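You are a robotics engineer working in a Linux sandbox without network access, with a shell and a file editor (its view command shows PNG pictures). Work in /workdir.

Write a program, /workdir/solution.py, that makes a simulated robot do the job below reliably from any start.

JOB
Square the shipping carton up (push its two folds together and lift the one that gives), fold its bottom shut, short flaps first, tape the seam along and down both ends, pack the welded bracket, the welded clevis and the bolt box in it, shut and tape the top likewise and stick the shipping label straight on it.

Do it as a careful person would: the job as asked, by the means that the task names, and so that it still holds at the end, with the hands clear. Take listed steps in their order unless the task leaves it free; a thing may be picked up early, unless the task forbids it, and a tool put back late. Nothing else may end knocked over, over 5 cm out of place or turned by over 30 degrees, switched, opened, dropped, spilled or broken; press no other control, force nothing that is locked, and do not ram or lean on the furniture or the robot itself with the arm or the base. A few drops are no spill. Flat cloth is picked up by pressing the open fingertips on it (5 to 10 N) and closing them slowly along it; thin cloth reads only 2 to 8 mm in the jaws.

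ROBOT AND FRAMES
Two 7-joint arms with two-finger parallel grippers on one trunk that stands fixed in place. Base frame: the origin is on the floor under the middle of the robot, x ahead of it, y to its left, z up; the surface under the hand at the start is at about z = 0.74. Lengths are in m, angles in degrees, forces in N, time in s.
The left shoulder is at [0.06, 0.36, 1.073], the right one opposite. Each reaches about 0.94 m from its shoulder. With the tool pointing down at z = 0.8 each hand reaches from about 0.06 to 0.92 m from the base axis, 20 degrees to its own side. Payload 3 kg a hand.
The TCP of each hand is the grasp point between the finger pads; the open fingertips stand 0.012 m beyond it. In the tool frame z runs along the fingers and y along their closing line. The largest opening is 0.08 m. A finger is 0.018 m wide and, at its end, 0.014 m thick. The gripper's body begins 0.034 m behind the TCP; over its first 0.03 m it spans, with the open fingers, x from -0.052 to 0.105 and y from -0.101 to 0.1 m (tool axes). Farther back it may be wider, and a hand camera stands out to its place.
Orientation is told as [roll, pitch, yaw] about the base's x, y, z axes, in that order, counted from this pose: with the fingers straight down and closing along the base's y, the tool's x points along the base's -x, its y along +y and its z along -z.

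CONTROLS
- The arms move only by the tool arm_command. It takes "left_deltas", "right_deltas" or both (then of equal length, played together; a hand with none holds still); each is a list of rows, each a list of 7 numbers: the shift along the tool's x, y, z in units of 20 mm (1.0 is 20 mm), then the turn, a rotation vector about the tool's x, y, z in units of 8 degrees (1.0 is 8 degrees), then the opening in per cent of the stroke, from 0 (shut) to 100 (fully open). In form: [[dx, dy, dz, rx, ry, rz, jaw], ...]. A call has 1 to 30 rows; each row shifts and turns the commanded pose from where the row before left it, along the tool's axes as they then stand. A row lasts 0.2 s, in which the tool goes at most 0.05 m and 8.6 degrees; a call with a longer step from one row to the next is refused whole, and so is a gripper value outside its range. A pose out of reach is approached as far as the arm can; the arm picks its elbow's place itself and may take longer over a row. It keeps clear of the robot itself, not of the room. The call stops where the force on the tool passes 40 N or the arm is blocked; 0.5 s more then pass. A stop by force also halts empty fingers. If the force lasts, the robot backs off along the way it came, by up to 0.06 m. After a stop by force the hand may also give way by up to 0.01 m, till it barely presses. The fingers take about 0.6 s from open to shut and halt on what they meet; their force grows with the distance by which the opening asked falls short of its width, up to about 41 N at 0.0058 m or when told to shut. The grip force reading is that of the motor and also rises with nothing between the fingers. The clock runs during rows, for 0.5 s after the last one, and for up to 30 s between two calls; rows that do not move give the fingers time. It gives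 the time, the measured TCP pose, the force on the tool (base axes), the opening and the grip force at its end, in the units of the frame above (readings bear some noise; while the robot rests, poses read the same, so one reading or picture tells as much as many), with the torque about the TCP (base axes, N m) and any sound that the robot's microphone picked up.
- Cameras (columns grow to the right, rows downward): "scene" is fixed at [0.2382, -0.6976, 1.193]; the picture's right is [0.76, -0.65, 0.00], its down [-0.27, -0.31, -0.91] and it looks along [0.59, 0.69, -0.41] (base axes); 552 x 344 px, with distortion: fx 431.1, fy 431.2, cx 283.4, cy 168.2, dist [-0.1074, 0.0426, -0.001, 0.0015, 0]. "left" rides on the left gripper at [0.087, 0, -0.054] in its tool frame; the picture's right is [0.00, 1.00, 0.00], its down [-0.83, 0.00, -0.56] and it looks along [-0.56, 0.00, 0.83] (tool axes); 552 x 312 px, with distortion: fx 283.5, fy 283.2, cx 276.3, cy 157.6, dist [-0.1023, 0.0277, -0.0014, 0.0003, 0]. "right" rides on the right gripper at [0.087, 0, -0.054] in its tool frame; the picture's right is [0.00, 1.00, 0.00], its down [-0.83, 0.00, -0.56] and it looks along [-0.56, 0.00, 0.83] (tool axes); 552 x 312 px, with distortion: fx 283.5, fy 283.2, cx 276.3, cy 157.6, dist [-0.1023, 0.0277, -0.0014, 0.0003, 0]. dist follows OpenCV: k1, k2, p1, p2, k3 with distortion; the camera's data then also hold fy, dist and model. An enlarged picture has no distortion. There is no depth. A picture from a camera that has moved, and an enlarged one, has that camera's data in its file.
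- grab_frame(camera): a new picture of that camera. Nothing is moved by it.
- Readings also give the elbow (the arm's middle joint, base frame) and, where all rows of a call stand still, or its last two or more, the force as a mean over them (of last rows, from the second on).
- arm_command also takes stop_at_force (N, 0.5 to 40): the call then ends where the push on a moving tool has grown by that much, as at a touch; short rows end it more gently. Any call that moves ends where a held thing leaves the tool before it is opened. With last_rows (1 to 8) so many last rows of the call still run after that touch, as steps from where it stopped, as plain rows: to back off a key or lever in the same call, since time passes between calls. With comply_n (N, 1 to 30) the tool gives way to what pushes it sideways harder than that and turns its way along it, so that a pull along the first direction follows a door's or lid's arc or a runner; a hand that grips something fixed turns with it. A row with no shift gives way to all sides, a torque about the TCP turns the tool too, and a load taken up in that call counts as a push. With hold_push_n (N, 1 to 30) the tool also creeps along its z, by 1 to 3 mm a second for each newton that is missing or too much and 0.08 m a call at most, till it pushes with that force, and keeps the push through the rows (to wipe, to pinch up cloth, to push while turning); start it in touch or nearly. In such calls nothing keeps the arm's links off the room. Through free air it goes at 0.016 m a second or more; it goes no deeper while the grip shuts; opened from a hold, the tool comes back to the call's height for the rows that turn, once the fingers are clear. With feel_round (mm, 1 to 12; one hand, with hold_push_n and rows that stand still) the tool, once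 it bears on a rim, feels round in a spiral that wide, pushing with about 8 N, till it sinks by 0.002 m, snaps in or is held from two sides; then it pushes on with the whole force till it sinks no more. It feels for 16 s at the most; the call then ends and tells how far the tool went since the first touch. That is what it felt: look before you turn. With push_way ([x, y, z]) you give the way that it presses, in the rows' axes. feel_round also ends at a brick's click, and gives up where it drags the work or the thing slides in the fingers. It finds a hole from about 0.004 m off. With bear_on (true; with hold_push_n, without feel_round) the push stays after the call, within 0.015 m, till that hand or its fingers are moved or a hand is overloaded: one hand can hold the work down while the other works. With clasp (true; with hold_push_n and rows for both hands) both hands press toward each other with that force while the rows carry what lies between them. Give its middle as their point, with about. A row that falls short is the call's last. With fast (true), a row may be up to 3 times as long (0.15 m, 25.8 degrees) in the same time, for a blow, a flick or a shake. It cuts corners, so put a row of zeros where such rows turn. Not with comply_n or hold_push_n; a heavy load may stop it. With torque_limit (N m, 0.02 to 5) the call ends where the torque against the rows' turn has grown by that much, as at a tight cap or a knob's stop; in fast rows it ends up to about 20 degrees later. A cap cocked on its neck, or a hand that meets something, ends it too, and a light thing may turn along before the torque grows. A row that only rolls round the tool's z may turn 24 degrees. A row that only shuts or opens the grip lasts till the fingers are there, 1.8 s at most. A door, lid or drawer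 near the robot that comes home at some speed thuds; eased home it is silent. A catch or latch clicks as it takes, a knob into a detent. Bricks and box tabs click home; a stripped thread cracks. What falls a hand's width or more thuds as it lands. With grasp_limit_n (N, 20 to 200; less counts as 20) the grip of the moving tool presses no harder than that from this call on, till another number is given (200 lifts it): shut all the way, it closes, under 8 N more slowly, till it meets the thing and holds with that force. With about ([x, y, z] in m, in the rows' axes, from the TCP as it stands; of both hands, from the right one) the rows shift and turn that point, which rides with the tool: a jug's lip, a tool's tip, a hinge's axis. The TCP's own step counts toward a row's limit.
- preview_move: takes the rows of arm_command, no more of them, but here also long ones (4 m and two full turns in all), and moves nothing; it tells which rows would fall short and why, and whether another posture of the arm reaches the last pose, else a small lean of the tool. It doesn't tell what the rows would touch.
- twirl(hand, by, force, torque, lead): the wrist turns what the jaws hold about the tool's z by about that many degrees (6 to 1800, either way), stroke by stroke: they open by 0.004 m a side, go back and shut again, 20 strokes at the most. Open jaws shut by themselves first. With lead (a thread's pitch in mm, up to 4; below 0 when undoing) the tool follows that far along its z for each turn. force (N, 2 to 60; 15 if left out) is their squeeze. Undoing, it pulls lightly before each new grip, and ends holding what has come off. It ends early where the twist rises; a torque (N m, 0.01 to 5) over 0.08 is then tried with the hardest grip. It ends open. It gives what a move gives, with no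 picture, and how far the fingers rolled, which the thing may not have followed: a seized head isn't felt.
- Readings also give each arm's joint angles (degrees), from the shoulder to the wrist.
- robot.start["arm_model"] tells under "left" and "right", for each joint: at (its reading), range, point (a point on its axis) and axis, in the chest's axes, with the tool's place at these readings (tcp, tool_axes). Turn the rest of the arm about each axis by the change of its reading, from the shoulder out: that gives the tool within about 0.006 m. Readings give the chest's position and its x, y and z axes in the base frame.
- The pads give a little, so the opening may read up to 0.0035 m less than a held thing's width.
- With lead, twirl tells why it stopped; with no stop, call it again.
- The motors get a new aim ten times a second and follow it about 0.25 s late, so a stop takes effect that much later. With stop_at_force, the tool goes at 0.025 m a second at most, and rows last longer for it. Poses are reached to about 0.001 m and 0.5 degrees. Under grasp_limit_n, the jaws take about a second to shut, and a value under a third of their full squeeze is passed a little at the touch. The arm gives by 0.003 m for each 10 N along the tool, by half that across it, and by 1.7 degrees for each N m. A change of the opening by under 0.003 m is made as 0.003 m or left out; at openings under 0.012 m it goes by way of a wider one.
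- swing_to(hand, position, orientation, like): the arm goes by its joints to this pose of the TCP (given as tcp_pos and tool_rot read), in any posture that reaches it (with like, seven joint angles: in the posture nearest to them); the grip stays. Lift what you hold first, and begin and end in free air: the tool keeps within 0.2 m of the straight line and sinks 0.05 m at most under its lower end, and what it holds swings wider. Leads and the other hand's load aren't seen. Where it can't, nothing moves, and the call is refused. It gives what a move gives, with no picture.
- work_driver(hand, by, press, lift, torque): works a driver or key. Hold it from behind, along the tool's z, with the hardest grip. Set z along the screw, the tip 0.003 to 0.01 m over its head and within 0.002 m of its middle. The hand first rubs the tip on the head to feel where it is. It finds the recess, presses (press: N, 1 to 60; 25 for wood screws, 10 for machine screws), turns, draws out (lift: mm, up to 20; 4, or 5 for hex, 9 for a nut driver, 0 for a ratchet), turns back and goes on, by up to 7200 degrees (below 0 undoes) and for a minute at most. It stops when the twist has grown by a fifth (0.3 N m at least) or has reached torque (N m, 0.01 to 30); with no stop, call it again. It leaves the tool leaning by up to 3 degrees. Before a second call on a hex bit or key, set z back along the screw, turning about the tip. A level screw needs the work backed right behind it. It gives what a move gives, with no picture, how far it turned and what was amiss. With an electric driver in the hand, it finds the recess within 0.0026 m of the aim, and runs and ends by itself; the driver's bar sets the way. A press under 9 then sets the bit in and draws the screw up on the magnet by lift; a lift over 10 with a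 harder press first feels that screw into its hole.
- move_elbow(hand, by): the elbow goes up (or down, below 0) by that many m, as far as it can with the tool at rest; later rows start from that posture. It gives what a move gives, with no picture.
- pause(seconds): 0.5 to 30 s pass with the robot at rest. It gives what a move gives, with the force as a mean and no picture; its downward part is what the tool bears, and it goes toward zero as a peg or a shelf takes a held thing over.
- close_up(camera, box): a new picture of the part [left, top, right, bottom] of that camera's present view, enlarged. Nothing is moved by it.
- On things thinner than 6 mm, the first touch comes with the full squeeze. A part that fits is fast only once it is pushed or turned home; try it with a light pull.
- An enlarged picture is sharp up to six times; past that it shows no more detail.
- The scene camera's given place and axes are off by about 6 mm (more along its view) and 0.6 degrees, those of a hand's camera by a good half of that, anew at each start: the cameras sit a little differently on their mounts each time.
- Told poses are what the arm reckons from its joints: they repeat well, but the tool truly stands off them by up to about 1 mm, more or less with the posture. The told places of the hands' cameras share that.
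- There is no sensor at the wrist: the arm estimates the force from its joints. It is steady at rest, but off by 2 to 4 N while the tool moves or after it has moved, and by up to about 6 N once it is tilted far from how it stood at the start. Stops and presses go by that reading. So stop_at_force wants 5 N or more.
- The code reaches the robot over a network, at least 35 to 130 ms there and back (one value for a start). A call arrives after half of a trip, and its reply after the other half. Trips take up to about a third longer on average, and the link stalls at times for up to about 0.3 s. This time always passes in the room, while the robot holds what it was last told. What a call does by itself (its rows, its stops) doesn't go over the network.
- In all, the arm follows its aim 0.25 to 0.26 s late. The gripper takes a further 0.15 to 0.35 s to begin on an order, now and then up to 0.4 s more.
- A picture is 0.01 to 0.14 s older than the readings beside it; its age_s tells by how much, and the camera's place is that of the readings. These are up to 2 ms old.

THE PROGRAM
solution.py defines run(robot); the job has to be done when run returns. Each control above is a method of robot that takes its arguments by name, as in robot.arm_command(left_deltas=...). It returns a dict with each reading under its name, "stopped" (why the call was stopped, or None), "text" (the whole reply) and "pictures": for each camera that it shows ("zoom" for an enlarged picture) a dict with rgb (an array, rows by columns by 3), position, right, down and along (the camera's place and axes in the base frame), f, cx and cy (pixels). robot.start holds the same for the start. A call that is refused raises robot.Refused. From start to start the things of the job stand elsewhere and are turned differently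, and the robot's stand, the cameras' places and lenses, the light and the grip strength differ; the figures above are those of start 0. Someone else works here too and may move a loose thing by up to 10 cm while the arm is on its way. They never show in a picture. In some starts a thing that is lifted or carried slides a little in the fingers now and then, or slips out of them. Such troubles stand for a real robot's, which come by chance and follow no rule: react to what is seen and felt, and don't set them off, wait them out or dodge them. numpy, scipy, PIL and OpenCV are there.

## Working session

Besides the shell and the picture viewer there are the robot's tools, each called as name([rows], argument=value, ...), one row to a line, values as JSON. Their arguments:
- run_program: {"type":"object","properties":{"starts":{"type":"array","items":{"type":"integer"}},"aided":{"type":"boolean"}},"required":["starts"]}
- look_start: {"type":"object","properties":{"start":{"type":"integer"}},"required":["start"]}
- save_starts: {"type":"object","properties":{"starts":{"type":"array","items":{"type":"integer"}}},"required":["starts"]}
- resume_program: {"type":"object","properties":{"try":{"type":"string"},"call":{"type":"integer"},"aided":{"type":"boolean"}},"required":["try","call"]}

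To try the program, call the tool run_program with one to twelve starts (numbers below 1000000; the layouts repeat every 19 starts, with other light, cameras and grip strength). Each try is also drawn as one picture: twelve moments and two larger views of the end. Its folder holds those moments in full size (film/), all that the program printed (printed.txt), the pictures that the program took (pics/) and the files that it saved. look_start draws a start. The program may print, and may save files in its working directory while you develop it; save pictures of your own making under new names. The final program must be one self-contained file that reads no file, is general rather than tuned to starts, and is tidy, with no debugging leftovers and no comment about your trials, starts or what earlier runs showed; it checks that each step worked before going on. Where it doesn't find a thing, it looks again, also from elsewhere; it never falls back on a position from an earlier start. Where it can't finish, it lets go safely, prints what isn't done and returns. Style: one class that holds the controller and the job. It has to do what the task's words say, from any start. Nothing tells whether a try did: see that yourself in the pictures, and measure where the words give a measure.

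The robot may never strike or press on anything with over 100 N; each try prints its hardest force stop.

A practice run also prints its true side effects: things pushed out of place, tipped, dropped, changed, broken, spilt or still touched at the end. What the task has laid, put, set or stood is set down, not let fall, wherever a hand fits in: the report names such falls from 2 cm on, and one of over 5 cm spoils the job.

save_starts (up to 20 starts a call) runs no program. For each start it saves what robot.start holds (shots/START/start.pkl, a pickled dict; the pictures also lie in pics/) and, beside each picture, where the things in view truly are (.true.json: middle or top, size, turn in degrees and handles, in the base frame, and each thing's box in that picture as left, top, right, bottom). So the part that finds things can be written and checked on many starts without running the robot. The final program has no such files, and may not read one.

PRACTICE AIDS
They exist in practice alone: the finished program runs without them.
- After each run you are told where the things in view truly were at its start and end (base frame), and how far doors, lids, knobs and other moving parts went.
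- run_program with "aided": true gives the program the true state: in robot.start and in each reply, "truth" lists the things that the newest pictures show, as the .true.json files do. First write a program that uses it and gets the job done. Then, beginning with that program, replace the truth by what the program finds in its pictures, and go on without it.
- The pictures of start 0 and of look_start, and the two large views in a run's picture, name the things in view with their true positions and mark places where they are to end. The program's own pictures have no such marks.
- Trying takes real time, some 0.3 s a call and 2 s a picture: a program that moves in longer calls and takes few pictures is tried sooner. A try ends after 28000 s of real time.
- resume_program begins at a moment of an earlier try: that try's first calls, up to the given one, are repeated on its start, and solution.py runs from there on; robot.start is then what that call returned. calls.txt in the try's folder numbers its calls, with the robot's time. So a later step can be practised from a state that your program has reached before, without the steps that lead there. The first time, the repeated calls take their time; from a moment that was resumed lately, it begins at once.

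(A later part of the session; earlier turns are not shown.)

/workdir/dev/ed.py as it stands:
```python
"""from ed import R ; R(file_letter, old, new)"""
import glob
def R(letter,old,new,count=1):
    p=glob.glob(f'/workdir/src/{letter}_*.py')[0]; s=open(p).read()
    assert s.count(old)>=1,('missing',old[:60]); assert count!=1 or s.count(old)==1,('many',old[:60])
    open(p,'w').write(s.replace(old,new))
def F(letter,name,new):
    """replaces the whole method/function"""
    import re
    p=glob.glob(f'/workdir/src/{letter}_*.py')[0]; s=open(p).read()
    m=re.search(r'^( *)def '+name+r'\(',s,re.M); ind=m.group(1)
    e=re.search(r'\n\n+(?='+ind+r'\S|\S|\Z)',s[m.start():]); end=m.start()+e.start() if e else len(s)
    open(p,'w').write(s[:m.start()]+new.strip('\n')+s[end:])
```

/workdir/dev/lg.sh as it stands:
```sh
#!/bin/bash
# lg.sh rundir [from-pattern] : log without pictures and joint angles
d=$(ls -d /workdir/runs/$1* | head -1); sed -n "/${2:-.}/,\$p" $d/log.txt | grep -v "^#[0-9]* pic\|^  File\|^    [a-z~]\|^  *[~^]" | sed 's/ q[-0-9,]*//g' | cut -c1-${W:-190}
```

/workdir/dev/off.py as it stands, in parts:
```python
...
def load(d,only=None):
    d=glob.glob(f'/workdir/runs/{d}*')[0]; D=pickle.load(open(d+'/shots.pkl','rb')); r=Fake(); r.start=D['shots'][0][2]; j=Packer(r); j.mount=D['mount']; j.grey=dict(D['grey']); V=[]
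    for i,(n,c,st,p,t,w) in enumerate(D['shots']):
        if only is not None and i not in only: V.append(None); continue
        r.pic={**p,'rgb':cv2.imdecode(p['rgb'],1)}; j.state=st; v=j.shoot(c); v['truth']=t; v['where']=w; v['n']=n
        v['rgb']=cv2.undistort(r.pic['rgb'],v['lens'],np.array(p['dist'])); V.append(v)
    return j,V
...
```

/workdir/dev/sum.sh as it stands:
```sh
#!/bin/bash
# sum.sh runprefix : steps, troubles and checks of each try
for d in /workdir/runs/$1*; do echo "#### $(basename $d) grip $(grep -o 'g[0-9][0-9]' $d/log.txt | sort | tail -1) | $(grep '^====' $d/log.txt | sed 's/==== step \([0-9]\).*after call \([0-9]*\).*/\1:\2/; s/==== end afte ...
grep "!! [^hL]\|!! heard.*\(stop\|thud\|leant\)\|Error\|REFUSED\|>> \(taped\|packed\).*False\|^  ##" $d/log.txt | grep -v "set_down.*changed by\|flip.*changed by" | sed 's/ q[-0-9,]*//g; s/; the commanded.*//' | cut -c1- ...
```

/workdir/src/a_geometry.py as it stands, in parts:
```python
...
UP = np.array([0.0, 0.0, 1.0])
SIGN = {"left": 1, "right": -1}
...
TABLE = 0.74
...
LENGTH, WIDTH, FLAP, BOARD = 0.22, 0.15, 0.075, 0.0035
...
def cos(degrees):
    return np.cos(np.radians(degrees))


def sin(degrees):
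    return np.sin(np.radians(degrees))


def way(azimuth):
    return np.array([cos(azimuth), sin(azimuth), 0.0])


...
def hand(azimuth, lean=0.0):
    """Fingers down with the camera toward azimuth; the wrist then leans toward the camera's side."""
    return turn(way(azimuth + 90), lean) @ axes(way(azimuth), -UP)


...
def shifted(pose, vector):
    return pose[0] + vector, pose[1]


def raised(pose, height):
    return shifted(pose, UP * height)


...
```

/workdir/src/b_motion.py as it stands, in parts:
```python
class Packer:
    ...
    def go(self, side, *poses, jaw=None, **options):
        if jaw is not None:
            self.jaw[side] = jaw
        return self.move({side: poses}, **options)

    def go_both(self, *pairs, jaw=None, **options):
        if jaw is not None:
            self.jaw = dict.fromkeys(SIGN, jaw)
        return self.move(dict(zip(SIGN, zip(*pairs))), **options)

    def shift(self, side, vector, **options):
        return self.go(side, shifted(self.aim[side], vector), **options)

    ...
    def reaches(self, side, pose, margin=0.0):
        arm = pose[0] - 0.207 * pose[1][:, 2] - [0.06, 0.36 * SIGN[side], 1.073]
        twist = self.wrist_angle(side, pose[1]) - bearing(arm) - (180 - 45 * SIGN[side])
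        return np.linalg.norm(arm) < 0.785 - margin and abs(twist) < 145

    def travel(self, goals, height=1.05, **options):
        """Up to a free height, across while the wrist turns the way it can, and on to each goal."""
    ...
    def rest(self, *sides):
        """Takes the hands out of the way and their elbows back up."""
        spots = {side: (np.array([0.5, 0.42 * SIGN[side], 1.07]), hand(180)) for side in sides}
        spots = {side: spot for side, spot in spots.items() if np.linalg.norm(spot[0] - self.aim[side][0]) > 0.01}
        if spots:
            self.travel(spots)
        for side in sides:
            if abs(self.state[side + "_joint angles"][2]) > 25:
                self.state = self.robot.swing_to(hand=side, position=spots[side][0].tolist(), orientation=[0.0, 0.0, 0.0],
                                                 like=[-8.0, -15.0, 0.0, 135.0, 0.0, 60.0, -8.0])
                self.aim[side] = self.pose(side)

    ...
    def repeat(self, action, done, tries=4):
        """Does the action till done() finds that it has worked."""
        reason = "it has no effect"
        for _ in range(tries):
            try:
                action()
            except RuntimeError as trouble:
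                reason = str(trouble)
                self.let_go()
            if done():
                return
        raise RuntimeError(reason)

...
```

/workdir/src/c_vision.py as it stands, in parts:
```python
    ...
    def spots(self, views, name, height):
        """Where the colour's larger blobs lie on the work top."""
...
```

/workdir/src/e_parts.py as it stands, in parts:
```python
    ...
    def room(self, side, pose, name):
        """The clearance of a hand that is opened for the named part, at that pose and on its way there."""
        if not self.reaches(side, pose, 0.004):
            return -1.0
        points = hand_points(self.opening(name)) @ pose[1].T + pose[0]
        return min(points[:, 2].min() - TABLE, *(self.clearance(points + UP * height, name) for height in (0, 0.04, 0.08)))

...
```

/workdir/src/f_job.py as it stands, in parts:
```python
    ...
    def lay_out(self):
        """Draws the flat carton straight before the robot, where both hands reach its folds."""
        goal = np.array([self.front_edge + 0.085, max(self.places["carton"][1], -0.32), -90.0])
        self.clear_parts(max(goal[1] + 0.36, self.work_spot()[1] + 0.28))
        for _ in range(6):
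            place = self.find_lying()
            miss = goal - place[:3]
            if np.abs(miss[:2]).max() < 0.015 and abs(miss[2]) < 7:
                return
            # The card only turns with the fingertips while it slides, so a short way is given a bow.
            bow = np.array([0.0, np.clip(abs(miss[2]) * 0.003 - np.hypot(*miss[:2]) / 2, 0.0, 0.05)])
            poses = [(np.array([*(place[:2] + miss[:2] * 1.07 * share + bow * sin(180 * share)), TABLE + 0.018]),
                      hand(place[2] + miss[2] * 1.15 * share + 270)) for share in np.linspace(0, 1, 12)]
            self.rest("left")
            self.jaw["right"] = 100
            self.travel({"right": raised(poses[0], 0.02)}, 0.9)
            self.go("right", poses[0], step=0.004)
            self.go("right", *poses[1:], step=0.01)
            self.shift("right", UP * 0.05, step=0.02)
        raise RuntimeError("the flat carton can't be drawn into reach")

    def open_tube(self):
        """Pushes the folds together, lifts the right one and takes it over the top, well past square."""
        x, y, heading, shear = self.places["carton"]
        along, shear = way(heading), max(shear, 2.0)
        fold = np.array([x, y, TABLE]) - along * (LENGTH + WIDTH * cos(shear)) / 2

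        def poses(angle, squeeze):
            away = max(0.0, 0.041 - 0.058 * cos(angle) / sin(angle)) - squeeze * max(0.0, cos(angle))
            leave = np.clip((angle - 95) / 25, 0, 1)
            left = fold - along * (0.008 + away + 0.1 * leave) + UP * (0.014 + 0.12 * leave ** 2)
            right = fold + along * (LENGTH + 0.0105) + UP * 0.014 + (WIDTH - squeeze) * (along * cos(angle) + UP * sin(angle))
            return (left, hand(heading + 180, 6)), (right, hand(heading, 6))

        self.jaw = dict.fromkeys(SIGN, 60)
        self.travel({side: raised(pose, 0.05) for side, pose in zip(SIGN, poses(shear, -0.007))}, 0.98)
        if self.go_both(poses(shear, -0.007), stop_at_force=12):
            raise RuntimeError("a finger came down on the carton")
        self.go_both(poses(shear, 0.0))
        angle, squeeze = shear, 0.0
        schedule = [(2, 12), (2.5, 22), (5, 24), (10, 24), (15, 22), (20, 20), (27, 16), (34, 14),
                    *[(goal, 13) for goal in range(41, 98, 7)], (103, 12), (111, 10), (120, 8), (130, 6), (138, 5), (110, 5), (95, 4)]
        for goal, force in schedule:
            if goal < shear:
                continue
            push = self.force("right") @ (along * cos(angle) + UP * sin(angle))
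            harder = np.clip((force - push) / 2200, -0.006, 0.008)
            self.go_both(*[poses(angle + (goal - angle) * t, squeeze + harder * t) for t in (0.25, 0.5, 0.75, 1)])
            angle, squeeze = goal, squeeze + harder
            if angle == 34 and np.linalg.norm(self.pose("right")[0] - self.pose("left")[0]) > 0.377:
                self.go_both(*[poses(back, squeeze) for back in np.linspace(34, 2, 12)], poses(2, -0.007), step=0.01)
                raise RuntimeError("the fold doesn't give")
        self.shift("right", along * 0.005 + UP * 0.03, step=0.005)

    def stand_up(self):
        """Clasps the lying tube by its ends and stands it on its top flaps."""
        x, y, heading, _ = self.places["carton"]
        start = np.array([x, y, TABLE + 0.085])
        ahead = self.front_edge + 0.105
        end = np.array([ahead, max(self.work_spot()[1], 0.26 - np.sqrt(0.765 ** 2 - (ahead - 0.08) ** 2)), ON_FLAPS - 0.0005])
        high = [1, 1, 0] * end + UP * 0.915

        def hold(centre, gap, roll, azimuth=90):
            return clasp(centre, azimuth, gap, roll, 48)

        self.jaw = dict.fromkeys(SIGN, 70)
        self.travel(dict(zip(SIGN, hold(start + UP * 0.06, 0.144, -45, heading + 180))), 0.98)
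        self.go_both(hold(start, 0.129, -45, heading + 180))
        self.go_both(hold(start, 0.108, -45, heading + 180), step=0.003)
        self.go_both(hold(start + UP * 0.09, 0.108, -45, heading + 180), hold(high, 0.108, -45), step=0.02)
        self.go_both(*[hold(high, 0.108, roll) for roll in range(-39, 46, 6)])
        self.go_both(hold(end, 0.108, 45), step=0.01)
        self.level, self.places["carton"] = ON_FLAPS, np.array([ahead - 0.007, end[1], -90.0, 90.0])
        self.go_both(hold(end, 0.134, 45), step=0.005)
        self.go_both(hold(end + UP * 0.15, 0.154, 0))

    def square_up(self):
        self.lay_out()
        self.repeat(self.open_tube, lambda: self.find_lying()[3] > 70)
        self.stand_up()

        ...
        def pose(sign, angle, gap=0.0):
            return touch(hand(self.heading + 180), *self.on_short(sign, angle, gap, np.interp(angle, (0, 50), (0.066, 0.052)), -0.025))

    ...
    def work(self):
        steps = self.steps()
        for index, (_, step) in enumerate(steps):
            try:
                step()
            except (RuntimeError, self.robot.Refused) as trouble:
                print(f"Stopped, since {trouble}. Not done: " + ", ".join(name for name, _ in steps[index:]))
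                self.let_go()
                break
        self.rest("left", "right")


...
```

run_program(starts=[0,100,102,105], aided=true)

```text
start 0: the program ran to its end; ended at 535 s after 277 calls; force stops 0; side effects: none; picture: runs/071_start0/film.png
truly, at the start (base frame, m): shipping carton middle [0.73, -0.075, 0.742], turned -90.0 degrees; welded bracket middle [0.712, 0.127, 0.759], turned -101.0 degrees; shipping carton inside top [0.685, -0.075, 0.818], turned -90.0 degrees; welded clevis middle [0.706, 0.284, 0.759], turned 32.0 degrees; bolt box middle [0.587, 0.106, 0.756], turned 147.0 degrees; shipping label middle [0.82, 0.14, 0.815], turned -90.0 degrees; shipping carton back bottom flap middle [0.641, -0.225, 0.751], turned to 0.0 degrees (shut 90.0, open 0.0); shipping carton right bottom flap middle [0.645, -0.26, 0.744], turned to -0.0 degrees (shut 90.0, open 0.0); shipping carton back wall middle [0.73, -0.225, 0.751], turned to 178.0 degrees (shut 90.0, open 0.0); shipping carton right wall middle [0.73, -0.26, 0.744], turned to 2.0 degrees (shut 90.0, open 0.0); shipping carton front bottom flap middle [0.641, -0.075, 0.742], turned to 0.0 degrees (shut 90.0, open 0.0); shipping carton left bottom flap middle [0.645, -0.04, 0.748], turned to 0.0 degrees (shut 90.0, open 0.0); shipping carton back top flap middle [0.819, -0.225, 0.751], turned to 0.0 degrees (shut 90.0, open 0.0); shipping carton right top flap middle [0.815, -0.26, 0.744], turned to -0.0 degrees (shut 90.0, open 0.0); label feeder middle [0.846, 0.14, 0.777], turned -90.0 degrees; shipping carton left wall middle [0.73, -0.04, 0.748], turned to 2.0 degrees (shut 90.0, open 0.0)
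truly, at the end (base frame, m): shipping carton middle [0.669, -0.256, 0.792], turned 172.0 degrees; welded bracket middle [0.726, -0.157, 0.766], turned 171.0 degrees; bolt box middle [0.575, 0.331, 0.756], turned -160.0 degrees; shipping label middle [0.82, 0.14, 0.815], turned -90.0 degrees; label feeder middle [0.846, 0.14, 0.777], turned -90.0 degrees; shipping carton back top flap middle [0.69, -0.067, 0.854], turned to -73.3 degrees (shut 90.0, open 0.0)
truly, parts that move: shipping carton back bottom flap turns from 90 (shut) to 0 (open) degrees: 0 at the start, -1.5 to 90.3 on the way, 90 at the end; shipping carton right bottom flap turns from 90 (shut) to 0 (open) degrees: -0 at the start, -0 to 118.1 on the way, 89.7 at the end; shipping carton back wall turns from 90 (shut) to 0 (open) degrees: 178 at the start, 45 to 178 on the way, 92.5 at the end; shipping carton right wall turns from 90 (shut) to 0 (open) degrees: 2 at the start, 2 to 135 on the way, 87.5 at the end; shipping carton front bottom flap turns from 90 (shut) to 0 (open) degrees: 0 at the start, -1.5 to 90.3 on the way, 90 at the end; shipping carton left bottom flap turns from 90 (shut) to 0 (open) degrees: 0 at the start, 0 to 115.4 on the way, 89.7 at the end; shipping carton back top flap turns from 90 (shut) to 0 (open) degrees: 0 at the start, -142.4 to 5.7 on the way, -73.3 at the end; shipping carton right top flap turns from 90 (shut) to 0 (open) degrees: -0 at the start, -0 to -0 on the way, -0 at the end
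Refused: it found no way there; nothing moved

start 100: the program ran to its end; ended at 135 s after 78 calls; force stops 0; side effects: none; picture: runs/071_start100/film.png
truly, at the start (base frame, m): shipping carton middle [0.713, -0.323, 0.742], turned -73.0 degrees; welded bracket middle [0.687, -0.113, 0.759], turned -3.0 degrees; shipping carton inside top [0.67, -0.336, 0.818], turned -73.0 degrees; welded clevis middle [0.78, 0.083, 0.759], turned 149.0 degrees; bolt box middle [0.718, -0.015, 0.756], turned 123.0 degrees; shipping label middle [0.852, -0.087, 0.815], turned -106.0 degrees; shipping carton left bottom flap middle [0.621, -0.314, 0.748], turned to 0.0 degrees (shut 90.0, open 0.0); shipping carton front bottom flap middle [0.628, -0.349, 0.742], turned to 0.0 degrees (shut 90.0, open 0.0); shipping carton left wall middle [0.702, -0.289, 0.748], turned to 2.0 degrees (shut 90.0, open 0.0); shipping carton back bottom flap middle [0.672, -0.492, 0.751], turned to 0.0 degrees (shut 90.0, open 0.0); shipping carton right bottom flap middle [0.686, -0.525, 0.744], turned to -0.0 degrees (shut 90.0, open 0.0); shipping carton back wall middle [0.757, -0.466, 0.751], turned to 178.0 degrees (shut 90.0, open 0.0); shipping carton left top flap middle [0.784, -0.264, 0.748], turned to 0.0 degrees (shut 90.0, open 0.0)
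truly, at the end (base frame, m): shipping carton middle [0.609, -0.254, 0.742], turned -89.0 degrees; welded bracket middle [0.574, 0.118, 0.759], turned 20.0 degrees; shipping carton inside top [0.565, -0.255, 0.818], turned -89.0 degrees; bolt box middle [0.575, 0.24, 0.756], turned -160.0 degrees; shipping label middle [0.852, -0.087, 0.815], turned -106.0 degrees; shipping carton right wall middle [0.611, -0.378, 0.817], turned to 80.5 degrees (shut 90.0, open 0.0); shipping carton left wall middle [0.608, -0.154, 0.818], turned to 80.5 degrees (shut 90.0, open 0.0); shipping carton right bottom flap middle [0.526, -0.379, 0.817], turned to -0.0 degrees (shut 90.0, open 0.0); shipping carton right top flap middle [0.696, -0.377, 0.817], turned to -0.0 degrees (shut 90.0, open 0.0); shipping carton left top flap middle [0.693, -0.153, 0.818], turned to 0.0 degrees (shut 90.0, open 0.0); shipping carton left bottom flap middle [0.523, -0.156, 0.818], turned to 0.0 degrees (shut 90.0, open 0.0); shipping carton back wall middle [0.61, -0.279, 0.893], turned to 99.5 degrees (shut 90.0, open 0.0); shipping carton back bottom flap middle [0.521, -0.28, 0.893], turned to 0.0 degrees (shut 90.0, open 0.0); shipping carton back top flap middle [0.698, -0.277, 0.893], turned to 0.0 degrees (shut 90.0, open 0.0); shipping carton front top flap middle [0.698, -0.253, 0.742], turned to 0.1 degrees (shut 90.0, open 0.0); shipping carton front bottom flap middle [0.52, -0.255, 0.742], turned to 0.1 degrees (shut 90.0, open 0.0)
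truly, parts that move: shipping carton left bottom flap turns from 90 (shut) to 0 (open) degrees: 0 at the start, 0 to 0 on the way, 0 at the end; shipping carton front bottom flap turns from 90 (shut) to 0 (open) degrees: 0 at the start, 0 to 0.1 on the way, 0.1 at the end; shipping carton left wall turns from 90 (shut) to 0 (open) degrees: 2 at the start, 2 to 135 on the way, 80.5 at the end; shipping carton back bottom flap turns from 90 (shut) to 0 (open) degrees: 0 at the start, 0 to 0 on the way, 0 at the end; shipping carton right bottom flap turns from 90 (shut) to 0 (open) degrees: -0 at the start, -0 to -0 on the way, -0 at the end; shipping carton back wall turns from 90 (shut) to 0 (open) degrees: 178 at the start, 45 to 178 on the way, 99.5 at the end; shipping carton left top flap turns from 90 (shut) to 0 (open) degrees: 0 at the start, 0 to 0 on the way, 0 at the end; shipping carton front top flap turns from 90 (shut) to 0 (open) degrees: 0 at the start, 0 to 0.1 on the way, 0.1 at the end
RuntimeError: a pose is out of reach

start 102: the program ran to its end; ended at 536 s after 278 calls; force stops 1, the hardest at 40 N; side effects: none; picture: runs/071_start102/film.png
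truly, at the start (base frame, m): shipping carton middle [0.695, -0.197, 0.742], turned -79.0 degrees; welded bracket middle [0.691, 0.17, 0.759], turned 160.0 degrees; shipping carton inside top [0.652, -0.205, 0.818], turned -79.0 degrees; welded clevis middle [0.806, 0.173, 0.759], turned -112.0 degrees; bolt box middle [0.676, 0.048, 0.756], turned 170.0 degrees; shipping label middle [0.764, 0.011, 0.815], turned -89.0 degrees; shipping carton back bottom flap middle [0.637, -0.361, 0.751], turned to 0.0 degrees (shut 90.0, open 0.0); shipping carton front bottom flap middle [0.608, -0.214, 0.742], turned to 0.0 degrees (shut 90.0, open 0.0); shipping carton left bottom flap middle [0.605, -0.178, 0.748], turned to 0.0 degrees (shut 90.0, open 0.0); shipping carton right bottom flap middle [0.647, -0.394, 0.744], turned to -0.0 degrees (shut 90.0, open 0.0); label feeder middle [0.79, 0.012, 0.777], turned -89.0 degrees; shipping carton back wall middle [0.724, -0.344, 0.751], turned to 178.0 degrees (shut 90.0, open 0.0); shipping carton left wall middle [0.689, -0.162, 0.748], turned to 2.0 degrees (shut 90.0, open 0.0)
truly, at the end (base frame, m): shipping carton middle [0.662, -0.28, 0.792], turned 171.0 degrees; welded bracket middle [0.722, -0.181, 0.766], turned 171.0 degrees; bolt box middle [0.569, 0.328, 0.756], turned -160.0 degrees; shipping label middle [0.765, 0.012, 0.815], turned -90.0 degrees; shipping carton back top flap middle [0.685, -0.092, 0.854], turned to -74.1 degrees (shut 90.0, open 0.0); label feeder middle [0.791, 0.013, 0.777], turned -90.0 degrees
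truly, parts that move: shipping carton back bottom flap turns from 90 (shut) to 0 (open) degrees: 0 at the start, -1.2 to 90.3 on the way, 90 at the end; shipping carton front bottom flap turns from 90 (shut) to 0 (open) degrees: 0 at the start, -1.3 to 90.3 on the way, 90 at the end; shipping carton left bottom flap turns from 90 (shut) to 0 (open) degrees: 0 at the start, 0 to 116.8 on the way, 89.7 at the end; shipping carton right bottom flap turns from 90 (shut) to 0 (open) degrees: -0 at the start, -0 to 118 on the way, 89.7 at the end; shipping carton back wall turns from 90 (shut) to 0 (open) degrees: 178 at the start, 45 to 178 on the way, 92.1 at the end; shipping carton left wall turns from 90 (shut) to 0 (open) degrees: 2 at the start, 2 to 135 on the way, 87.9 at the end; shipping carton back top flap turns from 90 (shut) to 0 (open) degrees: 0 at the start, -143 to 6.3 on the way, -74.1 at the end; shipping carton front top flap turns from 90 (shut) to 0 (open) degrees: 0 at the start, -143 to 5.3 on the way, -73.9 at the end
Refused: it found no way there; nothing moved

start 105: the program ran to its end; ended at 117 s after 68 calls; force stops 0; side effects: none; picture: runs/071_start105/film.png
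truly, at the start (base frame, m): shipping carton middle [0.767, -0.165, 0.742], turned -101.0 degrees; welded bracket middle [0.672, 0.054, 0.759], turned 148.0 degrees; shipping carton inside top [0.723, -0.156, 0.818], turned -101.0 degrees; welded clevis middle [0.577, 0.12, 0.759], turned -111.0 degrees; bolt box middle [0.811, 0.175, 0.756], turned 39.0 degrees; shipping label middle [0.82, 0.04, 0.815], turned -90.0 degrees; shipping carton back bottom flap middle [0.651, -0.295, 0.751], turned to 0.0 degrees (shut 90.0, open 0.0); shipping carton right bottom flap middle [0.648, -0.33, 0.744], turned to -0.0 degrees (shut 90.0, open 0.0); shipping carton back wall middle [0.738, -0.312, 0.751], turned to 178.0 degrees (shut 90.0, open 0.0); shipping carton right wall middle [0.731, -0.346, 0.744], turned to 2.0 degrees (shut 90.0, open 0.0); shipping carton front bottom flap middle [0.68, -0.148, 0.742], turned to 0.0 degrees (shut 90.0, open 0.0); shipping carton left bottom flap middle [0.69, -0.114, 0.748], turned to 0.0 degrees (shut 90.0, open 0.0); shipping carton back top flap middle [0.825, -0.329, 0.751], turned to 0.0 degrees (shut 90.0, open 0.0); shipping carton left wall middle [0.774, -0.13, 0.748], turned to 2.0 degrees (shut 90.0, open 0.0); shipping carton right top flap middle [0.815, -0.363, 0.744], turned to -0.0 degrees (shut 90.0, open 0.0); red tape gun middle [0.744, -0.556, 0.769], turned 10.0 degrees
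truly, at the end (base frame, m): shipping carton middle [0.607, -0.167, 0.742], turned -89.0 degrees; welded bracket middle [0.574, 0.364, 0.759], turned -160.0 degrees; shipping carton inside top [0.562, -0.168, 0.818], turned -89.0 degrees; welded clevis middle [0.577, 0.12, 0.759], turned -111.0 degrees; shipping label middle [0.82, 0.04, 0.815], turned -90.0 degrees; shipping carton right wall middle [0.61, -0.293, 0.817], turned to 79.6 degrees (shut 90.0, open 0.0); shipping carton left wall middle [0.605, -0.069, 0.818], turned to 79.6 degrees (shut 90.0, open 0.0); shipping carton right bottom flap middle [0.525, -0.294, 0.817], turned to 0.0 degrees (shut 90.0, open 0.0); shipping carton right top flap middle [0.695, -0.291, 0.817], turned to -0.0 degrees (shut 90.0, open 0.0); shipping carton left bottom flap middle [0.52, -0.071, 0.818], turned to 0.0 degrees (shut 90.0, open 0.0); shipping carton left top flap middle [0.69, -0.067, 0.818], turned to 0.0 degrees (shut 90.0, open 0.0); shipping carton back wall middle [0.608, -0.194, 0.893], turned to 100.4 degrees (shut 90.0, open 0.0); shipping carton back bottom flap middle [0.519, -0.196, 0.893], turned to 0.0 degrees (shut 90.0, open 0.0); shipping carton back top flap middle [0.697, -0.192, 0.893], turned to 0.0 degrees (shut 90.0, open 0.0); shipping carton front bottom flap middle [0.518, -0.169, 0.742], turned to 0.2 degrees (shut 90.0, open 0.0); shipping carton front top flap middle [0.696, -0.165, 0.742], turned to 0.1 degrees (shut 90.0, open 0.0)
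truly, parts that move: shipping carton back bottom flap turns from 90 (shut) to 0 (open) degrees: 0 at the start, 0 to 0 on the way, 0 at the end; shipping carton right bottom flap turns from 90 (shut) to 0 (open) degrees: -0 at the start, -0 to -0 on the way, 0 at the end; shipping carton back wall turns from 90 (shut) to 0 (open) degrees: 178 at the start, 45 to 178 on the way, 100.4 at the end; shipping carton right wall turns from 90 (shut) to 0 (open) degrees: 2 at the start, 2 to 135 on the way, 79.6 at the end; shipping carton front bottom flap turns from 90 (shut) to 0 (open) degrees: 0 at the start, 0 to 0.2 on the way, 0.2 at the end; shipping carton left bottom flap turns from 90 (shut) to 0 (open) degrees: 0 at the start, 0 to 0 on the way, 0 at the end; shipping carton back top flap turns from 90 (shut) to 0 (open) degrees: 0 at the start, 0 to 0 on the way, 0 at the end; shipping carton left wall turns from 90 (shut) to 0 (open) degrees: 2 at the start, 2 to 135 on the way, 79.6 at the end
RuntimeError: a pose is out of reach
```

```bash
cd /workdir; dev/sum.sh 071
```

```text
#### 071_start0 grip g42 | 0:0 1:6 2:82 3:119 4:175 5:194 
#268 525 pick/travel R 558,302,983 F-1,-4,0 w80.0 !! right hand out of reach, approached as far as the arm can: row 17 (row 17: the arm would meet the other arm; short by 0.022 m and 3.0 degrees)
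    raise RuntimeError(self.state["stopped"] or "a pose is out of reach")
RuntimeError: a pose is out of reach
#275 532 let_go/let_go R 550,296,1013 F-5,-4,-12 w80.0 !! right hand out of reach, approached as far as the arm can: row 1 (row 1: the arm would meet the other arm; short by 0.009 m and 0.0 degrees)
REFUSED swing_to it found no way there; nothing moved
#### 071_start100 grip g26 | 0:0 1:6 
#78 135 square_up/stand_up L 608,-120,838 F-1,1,2 w55.9 R 611,-411,826 F2,-0,2 w56.0 !! left hand out of reach, approached as far as the arm can: row 2 (row 2: joint 6 at its end (1 is at the shoulder); short b
    raise RuntimeError(self.state["stopped"] or "a pose is out of reach")
RuntimeError: a pose is out of reach
#### 071_start102 grip g34 | 0:0 1:6 2:83 3:120 4:176 5:195 
#11 22 relay/pick L 678,46,770 F-0,-2,2 w71.1 !! stopped in row 2 (left hand): the force on the tool changed by as much as was asked
#65 112 repeat/open_tube L 610,22,776 F-1,-1,-1 w47.7 R 611,-278,899 F-0,0,3 w48.0 !! stopped in row 3 (left hand): the force on the tool passed its limit at 40 N (the readings are from after the stop)
    raise RuntimeError(self.state["stopped"] or "a pose is out of reach")
RuntimeError: stopped in row 3 (left hand): the force on the tool passed its limit at 40 N (the readings are from after the stop)
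#269 527 pick/travel R 550,304,977 F2,-2,-1 w80.1 !! right hand out of reach, approached as far as the arm can: row 19 (row 19: the arm would meet the other arm; short by 0.014 m and 2.0 degrees)
    raise RuntimeError(self.state["stopped"] or "a pose is out of reach")
RuntimeError: a pose is out of reach
#276 534 let_go/let_go R 541,299,1019 F-2,-1,-12 w80.1 !! right hand out of reach, approached as far as the arm can: row 2 (row 2: the arm would meet the other arm; short by 0.003 m and 0.0 degrees)
REFUSED swing_to it found no way there; nothing moved
#### 071_start105 grip g33 | 0:0 1:6 
#68 117 square_up/stand_up L 603,-22,877 F-1,-1,-0 w55.8 R 610,-331,855 F-1,0,-4 w56.1 !! left hand out of reach, approached as far as the arm can: row 1 (row 1: joint 6 at its end (1 is at the shoulder); short
    raise RuntimeError(self.state["stopped"] or "a pose is out of reach")
RuntimeError: a pose is out of reach
```

```bash
cd /workdir; grep -v "pic[0-9]" runs/071_start102/log.txt | sed -n '/#6 /,/#14 /p' | sed 's/ q[-0-9,]*//g' | cut -c1-200 | tail -9;  grep "^#6[0-5] \|find_lying" runs/071_start102/log.txt | sed 's/ q[-0-9,]*//g' | cut -c1-230; for s in 0 100 102 105; do grep "stand_up" runs/071_start$s/log.txt | grep "^#" | cut -c1-330 | sed 's/F[-0-9,]* w[0-9.]*//g' | head -4; done
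```

```text
  >> find_lying () [  0.7099  -0.2719 -79.054    2.2475]  match 0.89
  >> find_lying () [  0.6104  -0.272  -89.9361   1.9318]  match 0.99
#60 106 repeat/open_tube L 610,50,802 F-0,0,0 w47.7 R 612,-263,898 F-1,3,13 w48.0
#61 107 repeat/open_tube L 610,96,873 F-0,-1,-1 w47.7 R 612,-240,888 F1,4,9 w48.0
#62 108 repeat/open_tube L 610,112,873 F-1,-2,-0 w47.7 R 611,-220,871 F-0,-0,3 w48.0
#63 110 repeat/open_tube L 610,127,874 F-1,-2,0 w47.7 R 612,-212,863 F-4,-12,21 w48.0
#64 111 repeat/open_tube L 610,45,796 F-2,1,-0 w47.7 R 611,-267,895 F2,2,3 w48.0
#65 112 repeat/open_tube L 610,22,776 F-1,-1,-1 w47.7 R 611,-278,899 F-0,0,3 w48.0 !! stopped in row 3 (left hand): the force on the tool passed its limit at 40 N (the readings are from after the stop); the commanded pose is now t
  >> find_lying () [  0.609   -0.2166 -90.011   80.3426]  match 0.96
#75 138 stand_up/travel L 604,64,885  q-45,80,78,133,29,-31,-162 R 605,-254,886  q-4,18,5,134,104,49,-202
#76 140 square_up/stand_up L 604,49,825  q-40,85,70,130,14,-31,-154 R 605,-239,826  q9,27,-7,131,112,54,-208
#77 142 square_up/stand_up L 605,32,826  q-37,83,68,128,12,-32,-149 R 604,-224,826  q12,27,-8,131,114,53,-208
#78 144 square_up/stand_up L 634,-53,916  q-23,70,72,117,27,-28,-144 R 630,-309,916  q6,17,-13,131,97,55,-195
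#77 134 stand_up/travel L 608,-109,886  q4,53,36,114,-16,-33,-78 R 612,-426,886  q-18,22,-3,127,84,62,-198
#78 135 square_up/stand_up L 608,-120,838  q-6,72,55,109,3,-33,-116 R 611,-411,826  q-17,30,-2,125,89,60,-205 !! left hand out of reach, approached as far as the arm can: row 2 (row 2: joint 6 at its end (1 is at the shoulder); short by 0.012 m and 0.0 degrees)
#76 128 stand_up/travel L 609,-58,886  q-7,53,42,120,-21,-32,-82 R 607,-376,885  q-13,20,-2,131,90,58,-200
#77 129 square_up/stand_up L 609,-73,827  q-14,73,57,115,-1,-33,-119 R 608,-360,826  q-13,28,-0,129,96,57,-207
#78 131 square_up/stand_up L 610,-89,827  q-10,72,55,113,-1,-33,-116 R 607,-346,826  q-12,27,1,130,98,55,-207
#79 133 square_up/stand_up L 633,-71,916  q-15,60,59,117,5,-26,-113 R 629,-329,915  q-10,16,2,131,93,53,-195
#67 117 stand_up/travel L 604,-20,884  q-24,64,60,127,-0,-33,-115 R 610,-339,885  q-4,19,-7,132,94,58,-200
#68 117 square_up/stand_up L 603,-22,877  q-25,68,63,126,4,-33,-123 R 610,-331,855  q-4,24,-6,131,97,58,-204 !! left hand out of reach, approached as far as the arm can: row 1 (row 1: joint 6 at its end (1 is at the shoulder); short by 0.022 m and 0.0 degrees)
```

```bash
cd /workdir; sed -n 1,200p dev/kin.py | head -60; python3 - <<'E'
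import pickle
s=pickle.load(open('/workdir/shots/0/start.pkl','rb'))
print([j['range'] for j in s['arm_model']['left']['joints']] if 'joints' in s['arm_model']['left'] else s['arm_model']['left'])
E
```

```text
import numpy as np, pickle
from scipy.spatial.transform import Rotation as Rot
def skew(a): return np.array([[0,-a[2],a[1]],[a[2],0,-a[0]],[-a[1],a[0],0]])
class Arm:
    def __init__(s,start,h):
        m=start['arm_model'][h]; C=np.array(start['chest axes']).T; o=np.array(start['chest position'])
        s.q0=np.radians(m['at']); s.lim=np.radians(m['range']); s.pt=np.array(m['point'])@C.T+o; s.ax=np.array(m['axis'])@C.T
        s.ax/=np.linalg.norm(s.ax,axis=1,keepdims=True)
        s.tcp=C@m['tcp']+o; s.R=C@np.array(m['tool_axes']).T; s.K=[skew(a) for a in s.ax]; s.K2=[k@k for k in s.K]
    def fk(s,q):
        R=np.eye(3); t=np.zeros(3); P=np.empty((7,3)); A=np.empty((7,3))
        for i in range(7):
            P[i]=R@s.pt[i]+t; A[i]=R@s.ax[i]; d=q[i]-s.q0[i]
            R=R@(np.eye(3)+np.sin(d)*s.K[i]+(1-np.cos(d))*s.K2[i]); t=P[i]-R@s.pt[i]
        return R@s.tcp+t,R@s.R,P,A
    def ik(s,p,R,q,n=60,pull=0.15):
        q=np.array(q,float); mid=s.lim.mean(1); half=np.ptp(s.lim,axis=1)/2
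        for k in range(n):
            pp,RR,P,A=s.fk(q); e=np.r_[p-pp,.3*Rot.from_matrix(R@RR.T).as_rotvec()]
            J=np.r_[np.cross(A,pp-P).T,.3*A.T]; Ji=J.T@np.linalg.inv(J@J.T+2e-4*np.eye(6))
            g=-pull*((q-mid)/half)**3*(k<n-8)
            d=Ji@e+g-Ji@(J@g); d*=min(1,.3/max(abs(d).max(),1e-9))
            q=np.clip(q+d,s.lim[:,0]+.02,s.lim[:,1]-.02)
            if np.linalg.norm(e)<2e-4 and abs(d).max()<2e-3: break
        return q,np.linalg.norm(e)
    def margin(s,q): return np.degrees(np.minimum(q-s.lim[:,0],s.lim[:,1]-q).min())
    def follow(s,way,q=None,verbose=True):
        q=s.q0 if q is None else q; p0,Ra=s.fk(q)[:2]; out=[]
        for p,R in way:
            rv=Rot.from_matrix(Ra.T@R).as_rotvec(); n=int(max(1,np.linalg.norm(p-p0)/.05,np.linalg.norm(rv)/.2)); w=0
            for i in range(1,n+1):
                q,e=s.ik(p0+(p-p0)*i/n,Ra@Rot.from_rotvec(rv*i/n).as_matrix(),q,25); w=max(w,e)
            p0,Ra=p,R; out.append((q,w))
            if verbose: P=s.fk(q)[2]; print(np.round(p,3),'q',np.degrees(q).round().astype(int),'err %.3f'%w,'mar %.0f'%s.margin(q),'elb',P[3].round(2),'wr',P[5].round(2))
        return out
def arms(n=0):
    st=pickle.load(open(f'/workdir/shots/{n}/start.pkl','rb')); return {h:Arm(st,h) for h in('left','right')}
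{'at': [5.21, 7.73, 4.22, 118.51, -0.72, 53.89, 9.77], 'range': [[-164.0, 164.0], [-99.0, 99.0], [-164.0, 164.0], [6.0, 174.0], [-164.0, 164.0], [-33.0, 179.0], [-209.0, 119.0]], 'point': [[0.06, 0.36, 0.0], [0.06, 0.36, 0.0], [0.1023, 0.3561, 0.3131], [0.1829, 0.3427, 0.3021], [0.5364, 0.2826, 0.1418], [0.5364, 0.2826, 0.1418], [0.623, 0.2676, 0.0346]], 'axis': [[0.0, 0.0, -1.0], [0.0909, 0.9959, 0.0], [-0.1339, 0.0122, -0.9909], [0.1633, 0.9865, -0.0099], [-0.7951, 0.1375, 0.5907], [0.1706, 0.9853, 0.0003], [0.0016, -0.0005, 1.0]], 'slides': [False, False, False, False, False, False, False], 'tcp': [0.6228, 0.2677, -0.0654], 'tool_axes': [[-1.0, 0.001, 0.0016], [0.001, 1.0, 0.0005], [-0.0016, 0.0005, -1.0]]}
```

```bash
cd /workdir/dev; python3 - <<'E'
from ed import *
F('f','open_tube','''
    def open_tube(self):
        """Pushes the folds together, lifts the right one and takes it over the top, well past square."""
        x, y, heading, shear = self.places["carton"]
        along, shear = way(heading), max(shear, 2.0)
        fold = np.array([x, y, TABLE + 0.014]) - along * (LENGTH + WIDTH * cos(shear)) / 2 - way(heading + 90) * 0.008

        def poses(angle, squeeze):
            away = max(0.0, 0.041 - 0.058 * cos(angle) / sin(angle)) - squeeze * max(0.0, cos(angle))
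            left = fold - along * (0.008 + away) if anchored else fold - along * 0.075 + UP * 0.18
            right = fold + along * (LENGTH + 0.0105) + (WIDTH - squeeze) * (along * cos(angle) + UP * sin(angle))
            return (left, hand(heading + 180, 6)), (right, hand(heading, 6))

        anchored = True
        self.jaw = dict.fromkeys(SIGN, 55)
        self.travel({side: raised(pose, 0.05) for side, pose in zip(SIGN, poses(shear, -0.007))}, 0.98)
        if self.go_both(poses(shear, -0.007), stop_at_force=12):
            raise RuntimeError("a finger came down on the carton")
        self.go_both(poses(shear, 0.0))
        angle, squeeze = shear, 0.0
        schedule = [(2, 12), (2.5, 22), (5, 24), (10, 24), (15, 22), (20, 20), (27, 16), (34, 14),
                    *[(goal, 13) for goal in range(41, 98, 7)], (103, 12), (111, 10), (120, 8), (130, 6), (137, 5), (110, 5), (95, 4)]
        for goal, force in schedule:
            if goal < shear:
                continue
            push = self.force("right") @ (along * cos(angle) + UP * sin(angle))
            harder = np.clip((force - push) / 2200, -0.006, 0.008)
            self.go_both(*[poses(angle + (goal - angle) * t, squeeze + harder * t) for t in (0.25, 0.5, 0.75, 1)])
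            angle, squeeze = goal, squeeze + harder
            if angle == 34 and np.linalg.norm(self.pose("right")[0] - self.pose("left")[0]) > 0.377:
                self.go_both(*[poses(back, squeeze) for back in np.linspace(34, 2, 12)], poses(2, -0.007), step=0.01)
                raise RuntimeError("the fold doesn't give")
            if angle == 97:
                anchored = False
                self.go("left", shifted(self.aim["left"], -along * 0.006), poses(angle, squeeze)[0], step=0.03)
        self.shift("right", along * 0.005 + UP * 0.03, step=0.005)
''')
R('f','goal = np.array([self.front_edge + 0.085,','goal = np.array([self.front_edge + 0.075,')
R('f','if np.abs(miss[:2]).max() < 0.015 and abs(miss[2]) < 7:','if np.all(np.abs(miss) < [0.009, 0.015, 7]):')
s=open('/workdir/src/f_job.py').read(); a=s.index('    def stand_up('); b=s.index('    def square_up(')
t=s[a:b].replace(', -45',', -33').replace('range(-39, 46, 6)','range(-27, 58, 6)').replace(', 45)',', 57)')
open('/workdir/src/f_job.py','w').write(s[:a]+t+s[b:])
R('b','0.42 * SIGN[side], 1.07','0.5 * SIGN[side], 1.07')
R('b','''                self.state = self.robot.swing_to(hand=side, position=spots[side][0].tolist(), orientation=[0.0, 0.0, 0.0],
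                                                 like=[-8.0, -15.0, 0.0, 135.0, 0.0, 60.0, -8.0])
''','''                with suppress(self.robot.Refused):
                    self.state = self.robot.swing_to(hand=side, position=self.aim[side][0].tolist(), orientation=[0.0, 0.0, 0.0],
                                                     like=[-15.0 * SIGN[side], -12.0, 0.0, 135.0, 0.0, 60.0, -15.0 * SIGN[side]])
''')
R('b','            except RuntimeError as trouble:','            except (RuntimeError, self.robot.Refused) as trouble:')
R('e','if not self.reaches(side, pose, 0.004):','if not self.reaches(side, pose, 0.004) or pose[0][1] * SIGN[side] < -0.3:')
E
cd /workdir; grep -h "rest" runs/071_start0/log.txt | grep "^#" | cut -c1-200 | head -8; W=150 dev/lg.sh 071_start0 "step 2" | sed -n '1,/step 4/p' | grep -v "^#.*look/\|rest/" | cut -c1-140 | sed -n 1,100p
```

```text
#7 16 rest/travel R 500,-420,1070 F0,-0,-0 w80.0 q-11,-18,3,138,1,60,-9
#37 70 rest/travel L 500,420,1069 F-0,2,-0 w70.7 q-6,-18,-1,138,-0,60,-7
#94 177 rest/travel L 498,420,1068 F-0,2,0 w79.7 q-19,-18,11,138,4,60,-11
#169 328 rest/travel L 499,422,1075 F0,1,0 w79.7 q-19,-18,10,138,4,61,-11
#176 345 rest/travel R 501,-420,1070 F0,-0,0 w48.0 q34,-23,-39,137,-16,62,5
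#177 347 flip/rest R 500,-420,1070 F-1,-1,-0 w48.0 q-7,-18,-0,138,-0,60,-8
#200 401 rest/travel R 500,-420,1070 F-0,1,0 w63.9 q-13,-18,4,138,2,60,-9
#214 424 rest/travel L 499,420,1069 F-1,1,0 w31.9 q-32,-19,23,138,9,60,-14
==== step 2 fold the bottom shut after call 82 {'carton': [0.626, -0.18, -90.0, 90.0], 'gun': [0.744, -0.454, 10.435], 'feeder': [0.821, 0.1
  >> find_standing (0, 0) [  0.6233  -0.1793 -90.9637  90.0833] [-1.452   0.371   3.2219  0.6055] match 0.82
     truth [0.547, -0.18, 0.866] -91.0 90 {'left bottom': 0.0, 'right bottom': -0.0, 'back bottom': 0.0, 'front bottom': 0.1, 'left wall': 9
#86 161 crease_both_shorts/travel L 614,1,976 F-0,2,-1 w79.7 R 630,-360,976 F1,1,-1 w80.0
#87 162 fold_bottom/crease_both_shorts L 614,-12,976 F0,2,1 w79.7 R 631,-347,976 F0,-1,1 w80.0
#88 167 fold_bottom/crease_both_shorts L 604,-79,904 F1,2,5 w79.7 R 642,-278,902 F-2,0,3 w80.0
#89 169 fold_bottom/crease_both_shorts L 613,-53,958 F-1,1,-0 w79.7 R 631,-306,958 F-0,-2,-1 w80.0
#90 170 fold_bottom/crease_both_shorts L 613,-53,1038 F-2,2,-0 w79.7 R 632,-305,1038 F-0,1,-0 w80.0
  >> find_standing (58, 0) [  0.6215  -0.1786 -90.4271  87.5162] [58.5516 -1.2066 59.2712 -1.2384] match 0.86
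     truth [0.545, -0.177, 0.866] -90.0 90 {'left bottom': 58.3, 'right bottom': 59.7, 'back bottom': -1.4, 'front bottom': -1.4, 'right wal
#95 180 turn_carton/travel R 543,-178,1021 F-2,1,1 w31.9
#96 181 fold_bottom/turn_carton R 543,-178,971 F-0,-1,1 w31.9
#97 182 turn_carton/grip R 543,-178,971 F-0,-0,1 w3.1g41
#98 187 fold_bottom/turn_carton R 657,-256,972 F-0,-1,-0 w3.1g41
#99 189 turn_carton/grip R 657,-256,972 F-1,-0,-1 w48.0
#100 190 fold_bottom/turn_carton R 657,-257,1042 F-1,-1,1 w48.0
  >> find_standing (58, 0) [ 0.6703 -0.1795 -7.8878 86.6719] [57.7523  0.2023 58.926  -1.8272] match 0.92
     truth [0.656, -0.256, 0.866] -8.0 90 {'front bottom': -0.1, 'back bottom': -1.4, 'right bottom': 59.5, 'left bottom': 58.2, 'back wall'
#104 196 tuck_longs/travel L 687,-56,1086 F-4,1,2 w79.7 R 662,-226,1049 F-0,-2,0 w80.0
#105 198 fold_bottom/tuck_longs L 684,-76,986 F-5,3,2 w79.7 R 662,-225,978 F-0,-0,1 w80.0
#106 201 fold_bottom/tuck_longs R 663,-225,911 F-1,-1,7 w80.0
#107 205 fold_bottom/tuck_longs L 677,-140,958 F-3,4,11 w79.7
#108 206 fold_bottom/tuck_longs L 676,-145,945 F-3,2,9 w79.4 R 661,-226,1041 F-0,-1,-0 w80.0
#109 209 fold_bottom/tuck_longs R 652,-292,986 F-1,-1,1 w48.0
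#110 214 fold_bottom/tuck_longs R 664,-215,944 F1,-5,8 w47.7
#111 215 fold_bottom/hold_longs L 676,-145,934 F-3,2,8 w79.7 R 664,-214,933 F-1,-3,7 w47.7
#112 217 fold_bottom/hold_longs L 681,-102,977 F-5,2,1 w79.7
#113 218 fold_bottom/hold_longs L 682,-96,1000 F-6,2,1 w0.0g31
#114 223 fold_bottom/hold_longs L 604,-154,937 F0,6,4 w0.0g31
#115 225 fold_bottom/hold_longs L 599,-170,937 F0,7,5 w36.3
#116 226 hold_longs/press L 598,-170,934 F0,6,6 w36.3
#117 226 hold_longs/press L 598,-170,933 F-0,7,8 w36.3
#118 227 hold_longs/press L 598,-171,933 F-1,7,10 w36.3
#119 229 fold_bottom/hold_longs R 664,-233,1030 F-1,-2,1 w48.0
==== step 3 tape the bottom after call 119 {'carton': [0.67, -0.18, -7.888, 86.672], 'gun': [0.744, -0.454, 10.435], 'feeder': [0.821, 0.141
  >> find_standing (90, 90) [ 0.666  -0.1827 -9.2115 88.795 ] [90.     98.4803 94.7872 95.1239] match 0.74
     truth [0.653, -0.259, 0.866] -8.0 90 {'left bottom': 89.7, 'front bottom': 89.8, 'left wall': 87.4, 'back bottom': 90.0, 'back wall': 9
  >> spot gun [ 0.743  -0.4546  9.7723] match 0.94 truth ([0.744, -0.456, 0.769], 10.0, 0)
#126 241 take_gun/travel R 703,-478,829 F-2,-0,1 w80.0
#127 244 tape_once/take_gun R 703,-479,770 F-2,-0,3 w80.0
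#128 246 take_gun/grip R 702,-479,769 F-2,-1,4 w22.0g41
#129 247 tape_once/take_gun R 703,-479,798 F-1,-1,-3 w22.0g41
#130 252 tape_once/draw_tape R 820,-209,1085 F-1,-4,-2 w22.0g41
#131 253 tape_once/draw_tape R 812,-208,1050 F-0,-2,-2 w22.0g41
#132 255 draw_tape/tape_end R 795,-206,1064 F6,-3,-4 w22.0g41 !! heard: rip
#133 258 draw_tape/tape_end R 795,-206,1076 F6,-2,-2 w22.0g41 !! heard: rip
#134 261 draw_tape/tape_end R 796,-205,1089 F6,-3,-2 w22.0g41 !! heard: rip
#135 264 draw_tape/tape_end R 795,-206,1101 F6,-2,-3 w22.0g41
#136 266 tape_once/draw_tape R 786,-203,1124 F-1,-2,-3 w22.0g41
#137 268 tape_once/draw_tape R 786,-203,1120 F-0,-1,6 w22.0g41 !! heard: rip
#138 271 tape_once/draw_tape R 682,-186,1120 F1,-1,6 w22.0g42 !! heard: rip, rip
#139 272 tape_once/draw_tape L 598,-171,957 F-1,3,0 w36.0
#140 275 tape_once/draw_tape L 674,-130,965 F-3,0,1 w79.7
#141 276 tape_once/draw_tape L 674,-130,933 F-3,0,3 w79.7
#142 277 draw_tape/press L 674,-130,933 F-4,1,9 w79.7
#143 278 draw_tape/press L 674,-130,932 F-5,1,15 w79.7
#144 279 draw_tape/press L 674,-130,932 F-6,1,16 w79.7
#145 282 tape_once/draw_tape R 561,-166,1120 F0,-1,7 w22.0g41 !! heard: rip, rip, rip
#146 288 tape_once/draw_tape R 394,-139,1030 F-2,-3,-3 w22.0g41
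#147 290 draw_tape/tape_end R 404,-140,1020 F-12,-0,1 w22.0g41 !! heard: rip
#148 293 draw_tape/tape_end R 404,-140,1008 F-11,-2,-1 w22.0g41
#149 295 draw_tape/tape_end R 404,-140,996 F-11,1,1 w22.0g41 !! heard: rip
#150 297 draw_tape/tape_end R 404,-140,984 F-10,-0,1 w22.0g41
#151 298 tape_once/draw_tape R 394,-139,981 F-1,-2,-1 w22.0g41
#152 301 draw_tape/cut_tape R 434,-145,1013 F-2,-3,-3 w22.0g41
#153 302 draw_tape/cut_tape R 443,-146,1014 F-6,-1,-1 w22.0g41
#154 303 draw_tape/cut_tape R 441,-146,1018 F-2,-2,-2 w22.0g41
#155 304 draw_tape/cut_tape R 451,-148,1021 F-8,-1,-0 w22.0g41 !! heard: snap
#156 307 tape_once/draw_tape R 474,-153,1127 F-1,-2,-3 w22.0g41
#157 313 tape_once/return_gun R 703,-478,816 F-1,0,-3 w22.0g41
#158 314 return_gun/set_down R 703,-478,779 F-2,-0,-4 w22.0g41
#159 315 return_gun/set_down R 703,-477,769 F-1,-1,-3 w22.0g41 !! stopped in row 1 (right hand): the force on the tool changed by as much as
#160 316 set_down/grip R 704,-478,770 F1,-1,3 w48.0
#161 318 return_gun/set_down R 704,-477,869 F-2,1,1 w48.0
#162 318 repeat/tape_once L 677,-129,1012 F-5,2,1 w79.7
  >> find_standing (90, 90, 35) [ 0.6696 -0.1823 -7.3858 87.4133] [89.9101 95.8815 84.9778 83.7414] match 0.85
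     truth [0.657, -0.258, 0.866] -7.0 90 {'front bottom': 90.2, 'back bottom': 90.3, 'right bottom': 90.0, 'left bottom': 90.0, 'back wall'
  >> taped () True
  >> spot gun [ 0.7449 -0.4512  9.7342] match 0.95 truth ([0.747, -0.452, 0.769], 10.0, 0)
==== step 4 turn the carton over after call 175 {'carton': [0.67, -0.182, -7.386, 87.413], 'gun': [0.745, -0.451, 9.734], 'feeder': [0.821, 
```

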